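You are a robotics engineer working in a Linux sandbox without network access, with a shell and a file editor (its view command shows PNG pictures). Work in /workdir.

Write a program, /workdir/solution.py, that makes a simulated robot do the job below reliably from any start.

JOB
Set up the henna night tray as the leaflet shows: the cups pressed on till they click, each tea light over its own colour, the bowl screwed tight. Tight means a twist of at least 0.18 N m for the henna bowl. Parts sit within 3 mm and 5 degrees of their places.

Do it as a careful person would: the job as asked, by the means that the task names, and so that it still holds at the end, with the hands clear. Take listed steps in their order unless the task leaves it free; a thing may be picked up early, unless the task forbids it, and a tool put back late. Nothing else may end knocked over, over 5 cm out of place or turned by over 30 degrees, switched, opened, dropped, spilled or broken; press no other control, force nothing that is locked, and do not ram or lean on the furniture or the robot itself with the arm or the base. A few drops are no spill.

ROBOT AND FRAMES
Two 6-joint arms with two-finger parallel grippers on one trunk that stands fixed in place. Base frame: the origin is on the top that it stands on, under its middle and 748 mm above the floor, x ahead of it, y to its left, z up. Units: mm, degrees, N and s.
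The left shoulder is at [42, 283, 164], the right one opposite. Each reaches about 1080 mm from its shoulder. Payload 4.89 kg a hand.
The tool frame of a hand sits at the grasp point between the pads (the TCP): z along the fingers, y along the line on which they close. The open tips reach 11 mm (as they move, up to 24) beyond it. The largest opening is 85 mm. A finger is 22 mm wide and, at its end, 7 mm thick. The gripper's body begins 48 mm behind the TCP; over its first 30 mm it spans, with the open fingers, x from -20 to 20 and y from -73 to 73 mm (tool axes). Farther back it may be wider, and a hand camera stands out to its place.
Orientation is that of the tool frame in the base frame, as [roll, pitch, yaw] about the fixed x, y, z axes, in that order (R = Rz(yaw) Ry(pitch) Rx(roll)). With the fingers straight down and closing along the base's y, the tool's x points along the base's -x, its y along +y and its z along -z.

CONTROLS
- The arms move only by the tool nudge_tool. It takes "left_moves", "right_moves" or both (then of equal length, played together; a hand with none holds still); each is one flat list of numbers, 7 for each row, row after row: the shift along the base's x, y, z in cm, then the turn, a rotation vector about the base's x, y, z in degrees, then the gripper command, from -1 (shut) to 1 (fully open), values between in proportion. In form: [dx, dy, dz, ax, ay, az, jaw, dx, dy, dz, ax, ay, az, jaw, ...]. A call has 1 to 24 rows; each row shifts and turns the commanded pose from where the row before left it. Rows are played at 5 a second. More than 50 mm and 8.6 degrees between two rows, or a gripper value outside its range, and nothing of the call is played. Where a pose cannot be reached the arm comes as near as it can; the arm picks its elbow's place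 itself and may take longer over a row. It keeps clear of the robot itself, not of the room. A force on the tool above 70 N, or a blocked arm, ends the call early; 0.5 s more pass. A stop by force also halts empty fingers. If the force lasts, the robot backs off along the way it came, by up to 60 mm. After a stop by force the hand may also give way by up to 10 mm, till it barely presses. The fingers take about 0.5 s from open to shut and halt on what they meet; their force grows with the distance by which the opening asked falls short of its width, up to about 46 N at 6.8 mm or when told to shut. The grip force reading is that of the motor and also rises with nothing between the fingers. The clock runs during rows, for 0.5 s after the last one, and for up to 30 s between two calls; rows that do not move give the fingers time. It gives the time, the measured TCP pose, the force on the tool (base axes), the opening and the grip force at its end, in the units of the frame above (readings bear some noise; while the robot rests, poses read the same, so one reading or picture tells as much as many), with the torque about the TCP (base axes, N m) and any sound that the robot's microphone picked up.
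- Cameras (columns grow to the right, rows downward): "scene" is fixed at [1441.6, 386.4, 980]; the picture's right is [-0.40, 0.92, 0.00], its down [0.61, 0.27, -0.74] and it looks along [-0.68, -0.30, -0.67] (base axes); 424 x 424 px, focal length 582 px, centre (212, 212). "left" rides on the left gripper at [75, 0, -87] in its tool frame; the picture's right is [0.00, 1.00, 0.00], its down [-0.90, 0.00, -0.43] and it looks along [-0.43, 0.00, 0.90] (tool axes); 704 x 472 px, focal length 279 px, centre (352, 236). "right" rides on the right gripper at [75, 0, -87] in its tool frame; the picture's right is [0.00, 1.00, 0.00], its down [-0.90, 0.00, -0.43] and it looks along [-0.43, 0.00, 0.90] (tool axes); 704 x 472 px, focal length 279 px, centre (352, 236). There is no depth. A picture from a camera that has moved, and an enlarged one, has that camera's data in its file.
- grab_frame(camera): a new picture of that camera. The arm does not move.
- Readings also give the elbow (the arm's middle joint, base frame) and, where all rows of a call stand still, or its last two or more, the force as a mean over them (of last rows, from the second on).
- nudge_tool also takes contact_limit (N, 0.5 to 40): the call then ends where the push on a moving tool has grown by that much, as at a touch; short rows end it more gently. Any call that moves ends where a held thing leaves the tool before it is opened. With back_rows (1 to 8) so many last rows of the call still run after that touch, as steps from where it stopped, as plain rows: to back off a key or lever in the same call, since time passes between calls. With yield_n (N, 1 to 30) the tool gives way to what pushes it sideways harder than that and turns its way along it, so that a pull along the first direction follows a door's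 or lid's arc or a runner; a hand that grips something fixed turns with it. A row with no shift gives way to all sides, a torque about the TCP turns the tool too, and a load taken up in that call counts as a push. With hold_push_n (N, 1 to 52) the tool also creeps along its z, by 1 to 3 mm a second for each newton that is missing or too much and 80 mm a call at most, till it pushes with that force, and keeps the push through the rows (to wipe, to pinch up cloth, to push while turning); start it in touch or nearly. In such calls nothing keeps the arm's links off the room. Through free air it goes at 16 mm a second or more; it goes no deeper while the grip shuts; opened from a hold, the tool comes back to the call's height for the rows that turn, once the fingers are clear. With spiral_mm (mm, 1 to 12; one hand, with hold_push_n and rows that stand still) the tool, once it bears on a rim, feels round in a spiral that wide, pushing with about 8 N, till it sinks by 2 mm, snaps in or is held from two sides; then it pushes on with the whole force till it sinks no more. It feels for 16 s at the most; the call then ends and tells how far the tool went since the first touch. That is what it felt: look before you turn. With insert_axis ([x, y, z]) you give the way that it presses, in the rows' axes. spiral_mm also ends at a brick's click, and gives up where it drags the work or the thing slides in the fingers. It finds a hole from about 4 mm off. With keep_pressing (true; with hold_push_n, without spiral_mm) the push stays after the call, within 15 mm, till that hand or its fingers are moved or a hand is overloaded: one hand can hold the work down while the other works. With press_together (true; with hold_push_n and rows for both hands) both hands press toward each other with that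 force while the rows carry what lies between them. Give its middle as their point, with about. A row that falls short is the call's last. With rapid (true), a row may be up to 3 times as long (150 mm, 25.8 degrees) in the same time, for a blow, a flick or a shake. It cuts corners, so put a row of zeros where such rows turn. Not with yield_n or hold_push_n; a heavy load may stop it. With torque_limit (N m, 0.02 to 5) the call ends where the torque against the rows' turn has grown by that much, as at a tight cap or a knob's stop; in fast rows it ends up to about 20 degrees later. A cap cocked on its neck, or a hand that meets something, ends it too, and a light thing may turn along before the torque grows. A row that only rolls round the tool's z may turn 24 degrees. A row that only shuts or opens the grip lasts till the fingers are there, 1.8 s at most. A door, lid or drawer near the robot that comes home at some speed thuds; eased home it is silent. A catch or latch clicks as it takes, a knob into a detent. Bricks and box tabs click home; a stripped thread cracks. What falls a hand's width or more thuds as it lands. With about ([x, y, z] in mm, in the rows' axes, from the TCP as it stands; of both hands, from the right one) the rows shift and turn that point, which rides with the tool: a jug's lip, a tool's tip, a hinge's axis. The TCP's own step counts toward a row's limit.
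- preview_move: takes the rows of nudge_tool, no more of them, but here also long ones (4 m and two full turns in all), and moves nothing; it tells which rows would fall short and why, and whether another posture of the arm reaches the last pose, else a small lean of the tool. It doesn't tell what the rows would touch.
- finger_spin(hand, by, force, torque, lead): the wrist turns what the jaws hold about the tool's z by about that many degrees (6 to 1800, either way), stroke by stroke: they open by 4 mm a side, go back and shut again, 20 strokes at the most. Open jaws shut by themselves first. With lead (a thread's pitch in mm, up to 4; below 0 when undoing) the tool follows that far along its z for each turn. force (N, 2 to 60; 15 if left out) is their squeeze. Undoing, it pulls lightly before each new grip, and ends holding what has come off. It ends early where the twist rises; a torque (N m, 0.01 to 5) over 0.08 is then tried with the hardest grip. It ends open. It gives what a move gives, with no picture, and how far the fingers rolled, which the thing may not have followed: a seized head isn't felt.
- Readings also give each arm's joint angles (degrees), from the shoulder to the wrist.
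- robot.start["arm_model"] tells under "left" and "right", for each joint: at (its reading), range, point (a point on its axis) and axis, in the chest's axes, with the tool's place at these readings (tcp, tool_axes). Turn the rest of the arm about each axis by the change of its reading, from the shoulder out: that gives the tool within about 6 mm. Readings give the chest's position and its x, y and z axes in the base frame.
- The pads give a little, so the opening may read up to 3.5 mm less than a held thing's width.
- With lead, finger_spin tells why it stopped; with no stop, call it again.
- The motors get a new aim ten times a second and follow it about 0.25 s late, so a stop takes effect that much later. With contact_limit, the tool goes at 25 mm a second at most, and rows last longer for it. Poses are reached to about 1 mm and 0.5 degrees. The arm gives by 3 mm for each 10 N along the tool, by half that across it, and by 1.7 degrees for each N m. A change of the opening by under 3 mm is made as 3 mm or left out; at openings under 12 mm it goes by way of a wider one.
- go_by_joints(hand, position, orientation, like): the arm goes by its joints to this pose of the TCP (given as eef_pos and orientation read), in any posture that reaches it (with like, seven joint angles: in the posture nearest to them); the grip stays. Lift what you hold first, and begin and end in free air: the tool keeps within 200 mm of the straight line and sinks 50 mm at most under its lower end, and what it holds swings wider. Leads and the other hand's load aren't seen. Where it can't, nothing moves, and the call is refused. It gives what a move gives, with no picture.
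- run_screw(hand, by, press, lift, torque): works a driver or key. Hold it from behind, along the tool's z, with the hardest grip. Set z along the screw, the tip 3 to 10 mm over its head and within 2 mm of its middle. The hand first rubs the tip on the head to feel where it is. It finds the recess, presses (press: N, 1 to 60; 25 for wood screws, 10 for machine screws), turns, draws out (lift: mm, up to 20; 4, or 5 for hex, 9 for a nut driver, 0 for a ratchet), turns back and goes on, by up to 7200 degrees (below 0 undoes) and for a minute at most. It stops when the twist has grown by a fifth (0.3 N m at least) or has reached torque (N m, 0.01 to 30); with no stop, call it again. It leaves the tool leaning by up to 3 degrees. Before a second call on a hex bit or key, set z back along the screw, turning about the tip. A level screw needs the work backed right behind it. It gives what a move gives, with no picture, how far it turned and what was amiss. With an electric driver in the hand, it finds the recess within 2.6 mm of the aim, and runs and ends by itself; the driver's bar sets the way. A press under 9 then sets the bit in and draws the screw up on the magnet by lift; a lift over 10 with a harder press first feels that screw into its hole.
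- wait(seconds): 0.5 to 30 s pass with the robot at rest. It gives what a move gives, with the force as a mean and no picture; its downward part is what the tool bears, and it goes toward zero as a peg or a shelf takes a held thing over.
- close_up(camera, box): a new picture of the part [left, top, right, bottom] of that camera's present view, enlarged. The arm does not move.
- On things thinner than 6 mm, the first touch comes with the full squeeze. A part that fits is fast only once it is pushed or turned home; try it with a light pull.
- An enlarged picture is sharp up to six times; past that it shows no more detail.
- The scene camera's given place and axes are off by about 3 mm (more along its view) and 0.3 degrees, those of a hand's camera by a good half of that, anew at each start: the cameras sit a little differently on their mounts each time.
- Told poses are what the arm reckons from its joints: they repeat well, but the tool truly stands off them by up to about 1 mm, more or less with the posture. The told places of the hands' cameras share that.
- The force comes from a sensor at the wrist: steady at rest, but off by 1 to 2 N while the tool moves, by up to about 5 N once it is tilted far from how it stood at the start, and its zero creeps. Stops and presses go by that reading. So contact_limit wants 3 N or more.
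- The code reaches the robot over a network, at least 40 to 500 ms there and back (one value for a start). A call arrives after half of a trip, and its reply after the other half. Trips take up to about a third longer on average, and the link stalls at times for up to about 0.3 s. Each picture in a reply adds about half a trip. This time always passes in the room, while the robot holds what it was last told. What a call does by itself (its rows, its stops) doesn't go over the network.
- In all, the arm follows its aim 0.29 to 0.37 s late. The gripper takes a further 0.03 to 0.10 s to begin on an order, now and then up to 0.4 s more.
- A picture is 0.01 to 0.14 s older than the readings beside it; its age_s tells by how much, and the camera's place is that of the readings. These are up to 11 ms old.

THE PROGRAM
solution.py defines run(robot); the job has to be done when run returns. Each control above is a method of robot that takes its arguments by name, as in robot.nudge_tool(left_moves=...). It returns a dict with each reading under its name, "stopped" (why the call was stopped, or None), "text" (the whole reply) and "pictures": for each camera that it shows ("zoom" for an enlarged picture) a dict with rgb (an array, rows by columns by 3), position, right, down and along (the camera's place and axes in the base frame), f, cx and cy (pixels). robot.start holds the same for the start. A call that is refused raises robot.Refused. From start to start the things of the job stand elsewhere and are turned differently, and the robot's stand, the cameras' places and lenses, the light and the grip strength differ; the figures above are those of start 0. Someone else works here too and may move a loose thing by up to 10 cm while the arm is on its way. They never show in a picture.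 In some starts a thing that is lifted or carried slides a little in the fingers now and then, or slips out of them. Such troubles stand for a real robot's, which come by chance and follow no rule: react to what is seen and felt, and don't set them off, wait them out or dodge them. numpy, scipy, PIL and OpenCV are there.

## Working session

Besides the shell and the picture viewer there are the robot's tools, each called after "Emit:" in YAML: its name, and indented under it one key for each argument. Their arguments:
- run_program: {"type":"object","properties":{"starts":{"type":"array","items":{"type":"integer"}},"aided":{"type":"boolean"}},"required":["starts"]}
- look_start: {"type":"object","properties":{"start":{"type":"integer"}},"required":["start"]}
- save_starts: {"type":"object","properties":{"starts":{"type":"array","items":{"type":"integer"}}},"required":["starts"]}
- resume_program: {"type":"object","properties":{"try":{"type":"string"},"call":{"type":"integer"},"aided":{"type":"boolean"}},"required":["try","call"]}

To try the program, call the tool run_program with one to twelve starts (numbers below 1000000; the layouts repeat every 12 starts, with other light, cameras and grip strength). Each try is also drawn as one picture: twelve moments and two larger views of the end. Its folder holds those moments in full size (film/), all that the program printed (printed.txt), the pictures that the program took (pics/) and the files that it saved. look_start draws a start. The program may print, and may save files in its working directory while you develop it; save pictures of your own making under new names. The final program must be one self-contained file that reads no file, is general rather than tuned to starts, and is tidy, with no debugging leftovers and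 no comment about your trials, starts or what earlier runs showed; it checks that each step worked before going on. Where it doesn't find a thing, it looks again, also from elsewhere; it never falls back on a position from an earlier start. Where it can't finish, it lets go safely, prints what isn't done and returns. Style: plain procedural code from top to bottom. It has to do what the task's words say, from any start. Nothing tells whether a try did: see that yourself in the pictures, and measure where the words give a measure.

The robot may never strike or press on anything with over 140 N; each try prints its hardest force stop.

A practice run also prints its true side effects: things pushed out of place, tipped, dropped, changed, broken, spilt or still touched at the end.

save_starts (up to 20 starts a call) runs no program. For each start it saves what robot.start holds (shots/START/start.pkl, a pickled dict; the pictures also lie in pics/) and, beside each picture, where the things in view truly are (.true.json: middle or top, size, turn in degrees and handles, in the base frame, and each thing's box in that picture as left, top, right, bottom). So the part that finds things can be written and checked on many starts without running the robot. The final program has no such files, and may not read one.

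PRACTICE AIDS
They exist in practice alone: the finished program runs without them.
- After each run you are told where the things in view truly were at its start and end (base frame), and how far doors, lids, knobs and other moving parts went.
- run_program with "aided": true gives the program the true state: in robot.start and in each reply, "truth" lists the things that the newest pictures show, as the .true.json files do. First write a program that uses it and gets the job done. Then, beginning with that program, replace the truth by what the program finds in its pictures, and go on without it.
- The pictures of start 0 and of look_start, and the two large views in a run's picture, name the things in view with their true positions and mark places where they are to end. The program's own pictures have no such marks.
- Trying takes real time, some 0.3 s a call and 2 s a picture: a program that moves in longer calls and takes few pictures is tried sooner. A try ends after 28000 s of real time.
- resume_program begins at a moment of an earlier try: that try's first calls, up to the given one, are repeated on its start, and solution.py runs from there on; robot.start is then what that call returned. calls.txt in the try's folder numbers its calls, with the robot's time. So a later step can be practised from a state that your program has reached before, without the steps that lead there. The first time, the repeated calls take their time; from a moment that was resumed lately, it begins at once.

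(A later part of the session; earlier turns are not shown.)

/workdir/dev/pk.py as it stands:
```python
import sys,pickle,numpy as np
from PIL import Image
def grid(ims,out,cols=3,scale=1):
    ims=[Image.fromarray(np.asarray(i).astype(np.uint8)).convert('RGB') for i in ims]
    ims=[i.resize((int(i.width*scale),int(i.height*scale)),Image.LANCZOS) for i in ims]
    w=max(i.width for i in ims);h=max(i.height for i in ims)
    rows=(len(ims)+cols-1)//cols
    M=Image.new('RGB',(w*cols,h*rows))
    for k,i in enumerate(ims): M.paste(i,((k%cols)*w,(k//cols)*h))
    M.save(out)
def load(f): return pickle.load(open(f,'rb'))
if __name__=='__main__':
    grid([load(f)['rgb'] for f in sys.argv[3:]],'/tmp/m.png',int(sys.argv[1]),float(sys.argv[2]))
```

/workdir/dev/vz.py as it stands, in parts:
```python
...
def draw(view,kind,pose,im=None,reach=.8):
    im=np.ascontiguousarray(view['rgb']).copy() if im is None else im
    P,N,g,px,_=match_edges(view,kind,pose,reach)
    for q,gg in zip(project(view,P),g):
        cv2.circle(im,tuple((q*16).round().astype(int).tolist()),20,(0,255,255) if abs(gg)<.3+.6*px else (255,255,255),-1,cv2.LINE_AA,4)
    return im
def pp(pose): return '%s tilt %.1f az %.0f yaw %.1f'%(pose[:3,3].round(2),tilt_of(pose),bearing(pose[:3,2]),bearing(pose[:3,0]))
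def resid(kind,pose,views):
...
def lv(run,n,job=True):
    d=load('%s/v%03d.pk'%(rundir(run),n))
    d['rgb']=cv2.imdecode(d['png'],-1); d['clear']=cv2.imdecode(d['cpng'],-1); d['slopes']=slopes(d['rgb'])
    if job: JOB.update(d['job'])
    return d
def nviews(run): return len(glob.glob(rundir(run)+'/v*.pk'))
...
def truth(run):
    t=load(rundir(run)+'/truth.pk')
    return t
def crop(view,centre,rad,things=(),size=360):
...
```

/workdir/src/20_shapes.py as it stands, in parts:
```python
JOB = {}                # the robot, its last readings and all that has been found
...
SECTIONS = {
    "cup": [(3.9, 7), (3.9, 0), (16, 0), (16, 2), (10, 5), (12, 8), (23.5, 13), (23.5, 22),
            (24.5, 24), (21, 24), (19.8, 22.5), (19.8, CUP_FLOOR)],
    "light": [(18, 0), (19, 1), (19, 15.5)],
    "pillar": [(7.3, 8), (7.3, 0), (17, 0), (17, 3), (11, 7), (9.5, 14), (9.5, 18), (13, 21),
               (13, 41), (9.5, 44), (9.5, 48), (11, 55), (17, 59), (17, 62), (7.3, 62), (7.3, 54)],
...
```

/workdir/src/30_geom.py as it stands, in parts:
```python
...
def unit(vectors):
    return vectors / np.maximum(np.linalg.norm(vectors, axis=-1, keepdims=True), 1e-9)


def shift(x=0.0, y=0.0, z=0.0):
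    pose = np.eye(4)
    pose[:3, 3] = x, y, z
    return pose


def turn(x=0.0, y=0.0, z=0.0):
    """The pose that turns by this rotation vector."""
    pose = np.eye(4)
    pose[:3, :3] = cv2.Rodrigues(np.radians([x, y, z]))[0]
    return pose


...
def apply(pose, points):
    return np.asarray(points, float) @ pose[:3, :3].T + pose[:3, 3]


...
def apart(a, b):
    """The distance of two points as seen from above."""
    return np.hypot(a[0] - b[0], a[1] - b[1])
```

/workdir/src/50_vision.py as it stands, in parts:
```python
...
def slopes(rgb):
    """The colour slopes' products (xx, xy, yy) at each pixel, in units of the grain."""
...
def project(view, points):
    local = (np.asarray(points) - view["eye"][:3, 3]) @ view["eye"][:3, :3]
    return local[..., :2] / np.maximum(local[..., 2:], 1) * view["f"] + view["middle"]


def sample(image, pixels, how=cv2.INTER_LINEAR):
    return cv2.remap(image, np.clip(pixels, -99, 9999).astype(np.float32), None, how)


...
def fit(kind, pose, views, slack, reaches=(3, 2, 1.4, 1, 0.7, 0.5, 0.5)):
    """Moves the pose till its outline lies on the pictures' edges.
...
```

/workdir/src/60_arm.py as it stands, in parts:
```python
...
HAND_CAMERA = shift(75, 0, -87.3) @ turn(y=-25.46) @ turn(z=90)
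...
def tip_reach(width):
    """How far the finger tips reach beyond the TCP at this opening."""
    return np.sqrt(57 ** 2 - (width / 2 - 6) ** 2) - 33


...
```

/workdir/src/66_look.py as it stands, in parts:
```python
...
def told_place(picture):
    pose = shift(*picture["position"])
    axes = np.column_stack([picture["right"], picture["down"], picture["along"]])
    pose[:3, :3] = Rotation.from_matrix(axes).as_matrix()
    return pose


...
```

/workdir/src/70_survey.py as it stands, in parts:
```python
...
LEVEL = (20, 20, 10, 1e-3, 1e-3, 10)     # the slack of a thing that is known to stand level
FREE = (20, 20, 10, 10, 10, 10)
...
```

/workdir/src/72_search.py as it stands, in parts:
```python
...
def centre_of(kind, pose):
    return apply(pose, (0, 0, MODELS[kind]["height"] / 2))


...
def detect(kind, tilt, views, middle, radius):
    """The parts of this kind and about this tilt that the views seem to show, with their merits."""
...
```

```bash
cd /workdir && ls runs/005_start15/*.pkl runs/004_start15/*.pkl | xargs -n1 basename | tr '\n' ' '; cat > /tmp/t.py <<'E'
from vz import *
ims=[]
for s,kind in (('5','cup'),('6','bowl')):
  r=(8,s); n=nviews(r); p=[p for p in load('dev/job%s.pk'%s)['parts'] if p['kind']==kind][-1]; at=centre_of(kind,p['pose']); print(at)
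  V=min(([lv(r,i) for i in range(k,k+3)] for k in (n-5,n-2)),key=lambda V:apart(V[0]['eye'][:3,3],at))
  ims+=[crop(v,at,50,[(kind,p['pose'])],250) for v in V]
grid(ims,'/tmp/m.png',6,1)
E
./py /tmp/t.py
```

```text
bowl.pkl bowl_w.pkl carrier.pkl carrier_w.pkl cup.pkl cup_w.pkl lid.pkl lid_w.pkl light.pkl light_w.pkl peg.pkl pillar.pkl pillar_w.pkl rod.pkl scene.pkl sock.pkl tray180.pkl tray270.pkl tray340.pkl tray90.pkl traylow.pkl bowl_in.pkl bowl_side0.pkl bowl_side1.pkl cal_left0.pkl cal_left1.pkl cal_left2.pkl cal_left3.pkl cal_left4.pkl cal_left5.pkl cal_left6.pkl cal_left7.pkl cal_left8.pkl cal_right0.pkl cal_right1.pkl cal_right2.pkl cal_right3.pkl cal_right4.pkl cal_right5.pkl cal_right6.pkl cal_right7.pkl cal_right8.pkl carrier_in.pkl carrier_side0.pkl carrier_side1.pkl cup_in.pkl cup_side0.pkl cup_side1.pkl fing_left0.pkl fing_left20.pkl fing_left40.pkl fing_left60.pkl fing_left85.pkl fing_right0.pkl fing_right20.pkl fing_right40.pkl fing_right60.pkl fing_right85.pkl henna cone_in.pkl henna cone_side0.pkl henna cone_side1.pkl lid_in.pkl lid_side0.pkl lid_side1.pkl light_in.pkl light_side0.pkl light_side1.pkl pillar_in.pkl pillar_side0.pkl pillar_side1.pkl scene.pkl [ -28.74 -306.08   16.9 ]
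[251.84 198.17  29.57]
```

View /tmp/m.png

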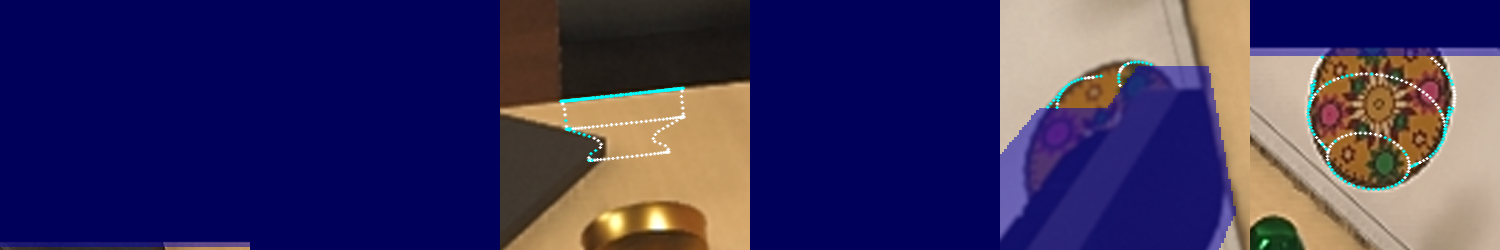

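```bash
cd /workdir && cat >> dev/vz.py <<'E'
M15={'right':shift(-.27,-.59,-2.3)@turn(-.09,.12,-.17),'left':shift(.73,.17,1.2)@turn(-.04,.16,-.11)}
def oldview(f,cam):
    p=load(f); told=told_place(p); rgb=np.ascontiguousarray(p['rgb'])
    return {'rgb':rgb,'slopes':slopes(rgb),'eye':told@M15[cam],'f':p['f'],'middle':np.array([p['cx'],p['cy']])-.5,'clear':np.ones(rgb.shape[:2],np.uint8),'p':p}
E
cat > /tmp/t.py <<'E'
from vz import *
ims=[]
for nm,kind,h,o,z in (('henna cone','cone','left','right',92),('lid','lid','right','left',23)):
    V=[oldview('runs/005_start15/%s_%s.pkl'%(nm,s),c) for s,c in (('in',h),('side0',o),('side1',o))]
    T=V[0]['eye']@np.linalg.inv(HAND_CAMERA@M15[h])
    P=shift(*T[:3,3])@shift(z=-tip_reach(22)-z)
    if kind=='cone':
        P,s=fit(kind,P,V,FREE,(5,4,3,2,1.4,1,.7,.5,.5)); print(pp(P),s); resid(kind,P,V[1:2])
        v=V[1]; e=v['eye'][:3,3]; u=unit(np.cross(P[:3,2],e-P[:3,3]))
        zz,rr=np.meshgrid(np.arange(-5,125,.1),np.arange(-15,15,.1))
        im=sample(v['rgb'],project(v,P[:3,3]+zz[...,None]*P[:3,2]+rr[...,None]*u),cv2.INTER_CUBIC)
        for zq in range(0,125,5): cv2.line(im,(50+zq*10,0),(50+zq*10,20 if zq%10 else 40),(255,255,255))
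        for r_,z_ in SECTIONS[kind]:
            for sg in (-1,1): cv2.circle(im,(int(50+z_*10),int(150+sg*r_*10)),2,(0,255,255),-1)
        print((e-apply(P,(0,0,85)))@P[:3,2]/np.linalg.norm(e-P[:3,3]))
        ims=[im,np.hstack([V[0]['rgb'][:,150:550],draw(V[0],kind,P)[:,150:550]])]
v=oldview('runs/004_start15/lid.pkl','right'); 
JOB.update(table=-6.8,parts=[])
c=v['eye'][:3,3]+ (v['eye'][:3,:3]@np.r_[(np.array([352,236])-v['middle'])/v['f'],1])*150
d=sorted(detect('lid',0,[v],c,60),key=lambda x:-x[0])[0]; P,s=fit('lid',d[1]['pose'],[v],LEVEL); print(pp(P),s); resid('lid',P,[v])
ims[1]=np.hstack([ims[1],crop(v,centre_of('lid',P),36,[('lid',P)],472)])
grid(ims,'/tmp/m.png',1,1)
E
./py /tmp/t.py
```

```text
[393.49 247.16   1.9 ] tilt 0.2 az 64 yaw -0.0 0.24360857138345415
0.5383300489780106
[ 582.43 -172.19    1.54] tilt 0.2 az 10 yaw 0.1 0.927007299270073
    (28.5, 7.5) 90 dr,dz [ 0.   -0.04] res 0.03
    (7.5, 32.0) 20 dr,dz [0.03 0.34] res 0.04
```

View /tmp/m.png

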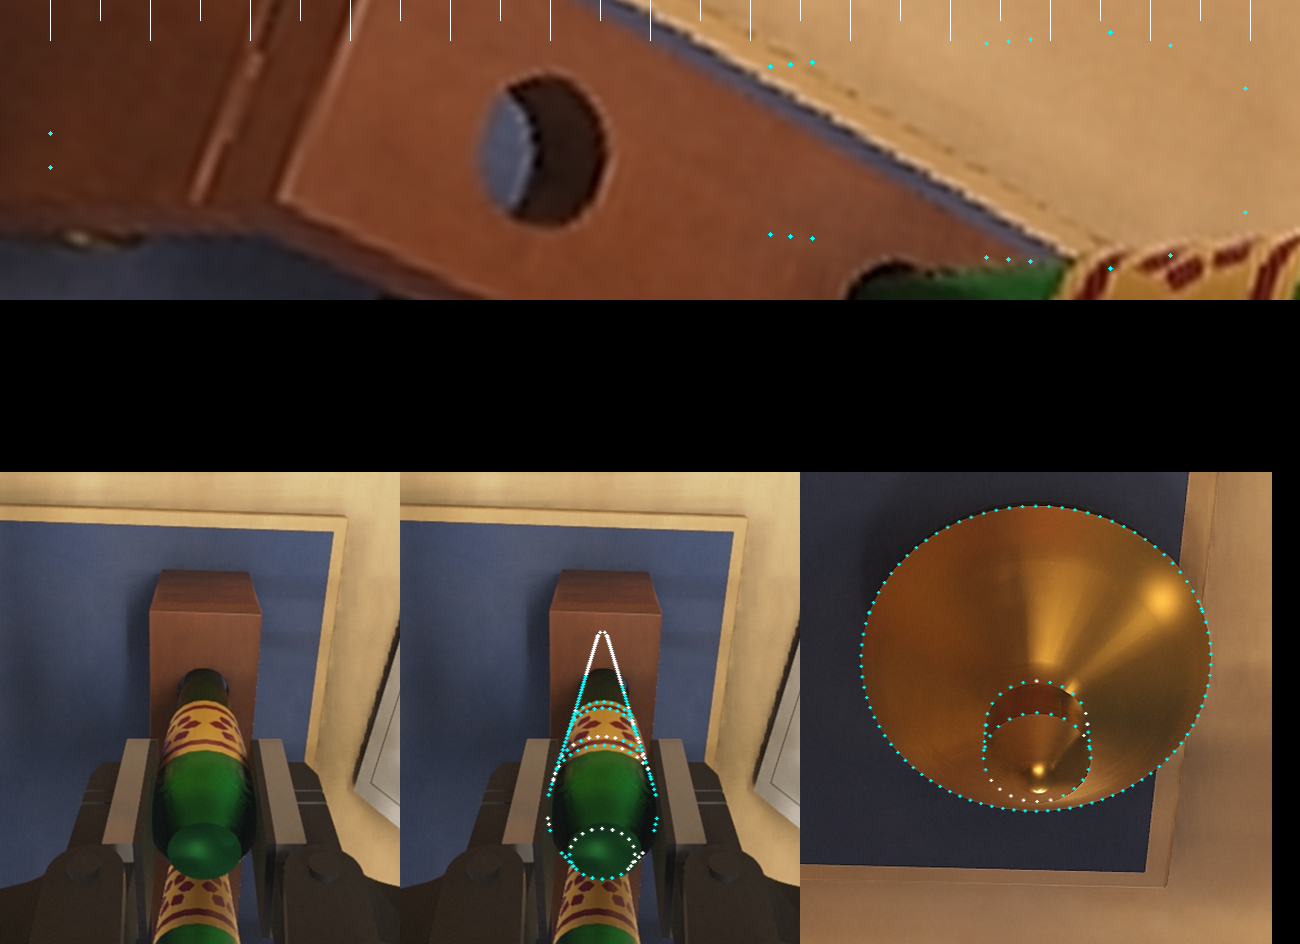

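```bash
cd /workdir && cat > /tmp/t.py <<'E'
from vz import *
ims=[];kind='cone'
V=[oldview('runs/005_start15/henna cone_%s.pkl'%s,c) for s,c in (('in','left'),('side0','right'),('side1','right'))]
best=max((fit(kind,shift(393.5,247,z),V[1:],FREE,(3,2,1.4,1,.7,.5,.5)) for z in range(40,140,2)),key=lambda r:r[1]); P=best[0]; print(pp(P),best[1]); resid(kind,P,V[1:])
for v in V[1:]:
        e=v['eye'][:3,3]; u=unit(np.cross(P[:3,2],e-P[:3,3])); w=np.cross(u,P[:3,2])
        zz,rr=np.meshgrid(np.arange(-5,125,.1),np.arange(-15,15,.1))
        S=np.array(SECTIONS[kind]); R=np.interp(zz,S[:,1],S[:,0]); d=np.sqrt(np.maximum(R**2-rr**2,0))
        im=sample(v['rgb'],project(v,P[:3,3]+zz[...,None]*P[:3,2]+rr[...,None]*u+d[...,None]*w),cv2.INTER_CUBIC)
        for zq in range(0,125,5): cv2.line(im,(50+zq*10,0),(50+zq*10,20 if zq%10 else 40),(255,255,255))
        for r_,z_ in SECTIONS[kind]:
            for sg in (-1,1): cv2.circle(im,(int(50+z_*10),int(150+sg*r_*10)),2,(0,255,255),-1)
        ims.append(im)
P,s=fit('cone head',shift(393.5,247,2),V[:1],(5,5,.01,.01,.01,1)); print(pp(P),s); resid('cone head',P,V[:1])
grid(ims,'/tmp/m.png',1,1)
E
./py /tmp/t.py; python3 -c "
import pickle;print([t for t in pickle.load(open('runs/008_start6/truth.pk','rb')) if 'henna cone' in t['name']][0])"
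```

```text
[393.45 260.46  94.43] tilt 4.8 az -110 yaw -0.0 0.18735689397710303
    (8.4, 72.0) 13 dr,dz [0.46 0.33] res 0.30
[393.69 247.23   2.  ] tilt 0.0 az 99 yaw -0.0 0.6376811594202898
    (8.4, 72.0) 13 dr,dz [ 0.08 -0.18] res 0.09
    (8.8, 76.2) 13 dr,dz [-0.07  0.4 ] res 0.17
    (10.7, 93.6) 15 dr,dz [-0.29  0.74] res 0.20
    (11.1, 98.0) 16 dr,dz [-0.14 -0.24] res 0.22
    (6.2, 119.5) 16 dr,dz [ 0.51 -0.26] res 0.14
{'name': 'bridal henna cone', 'centre': [399.0, 259.0, 63.0], 'size': [23.0, 23.0, 120.0], 'yaw': 94.0, 'tilt': 0, 'foot_top_z': [3.0, 123.0]}
```

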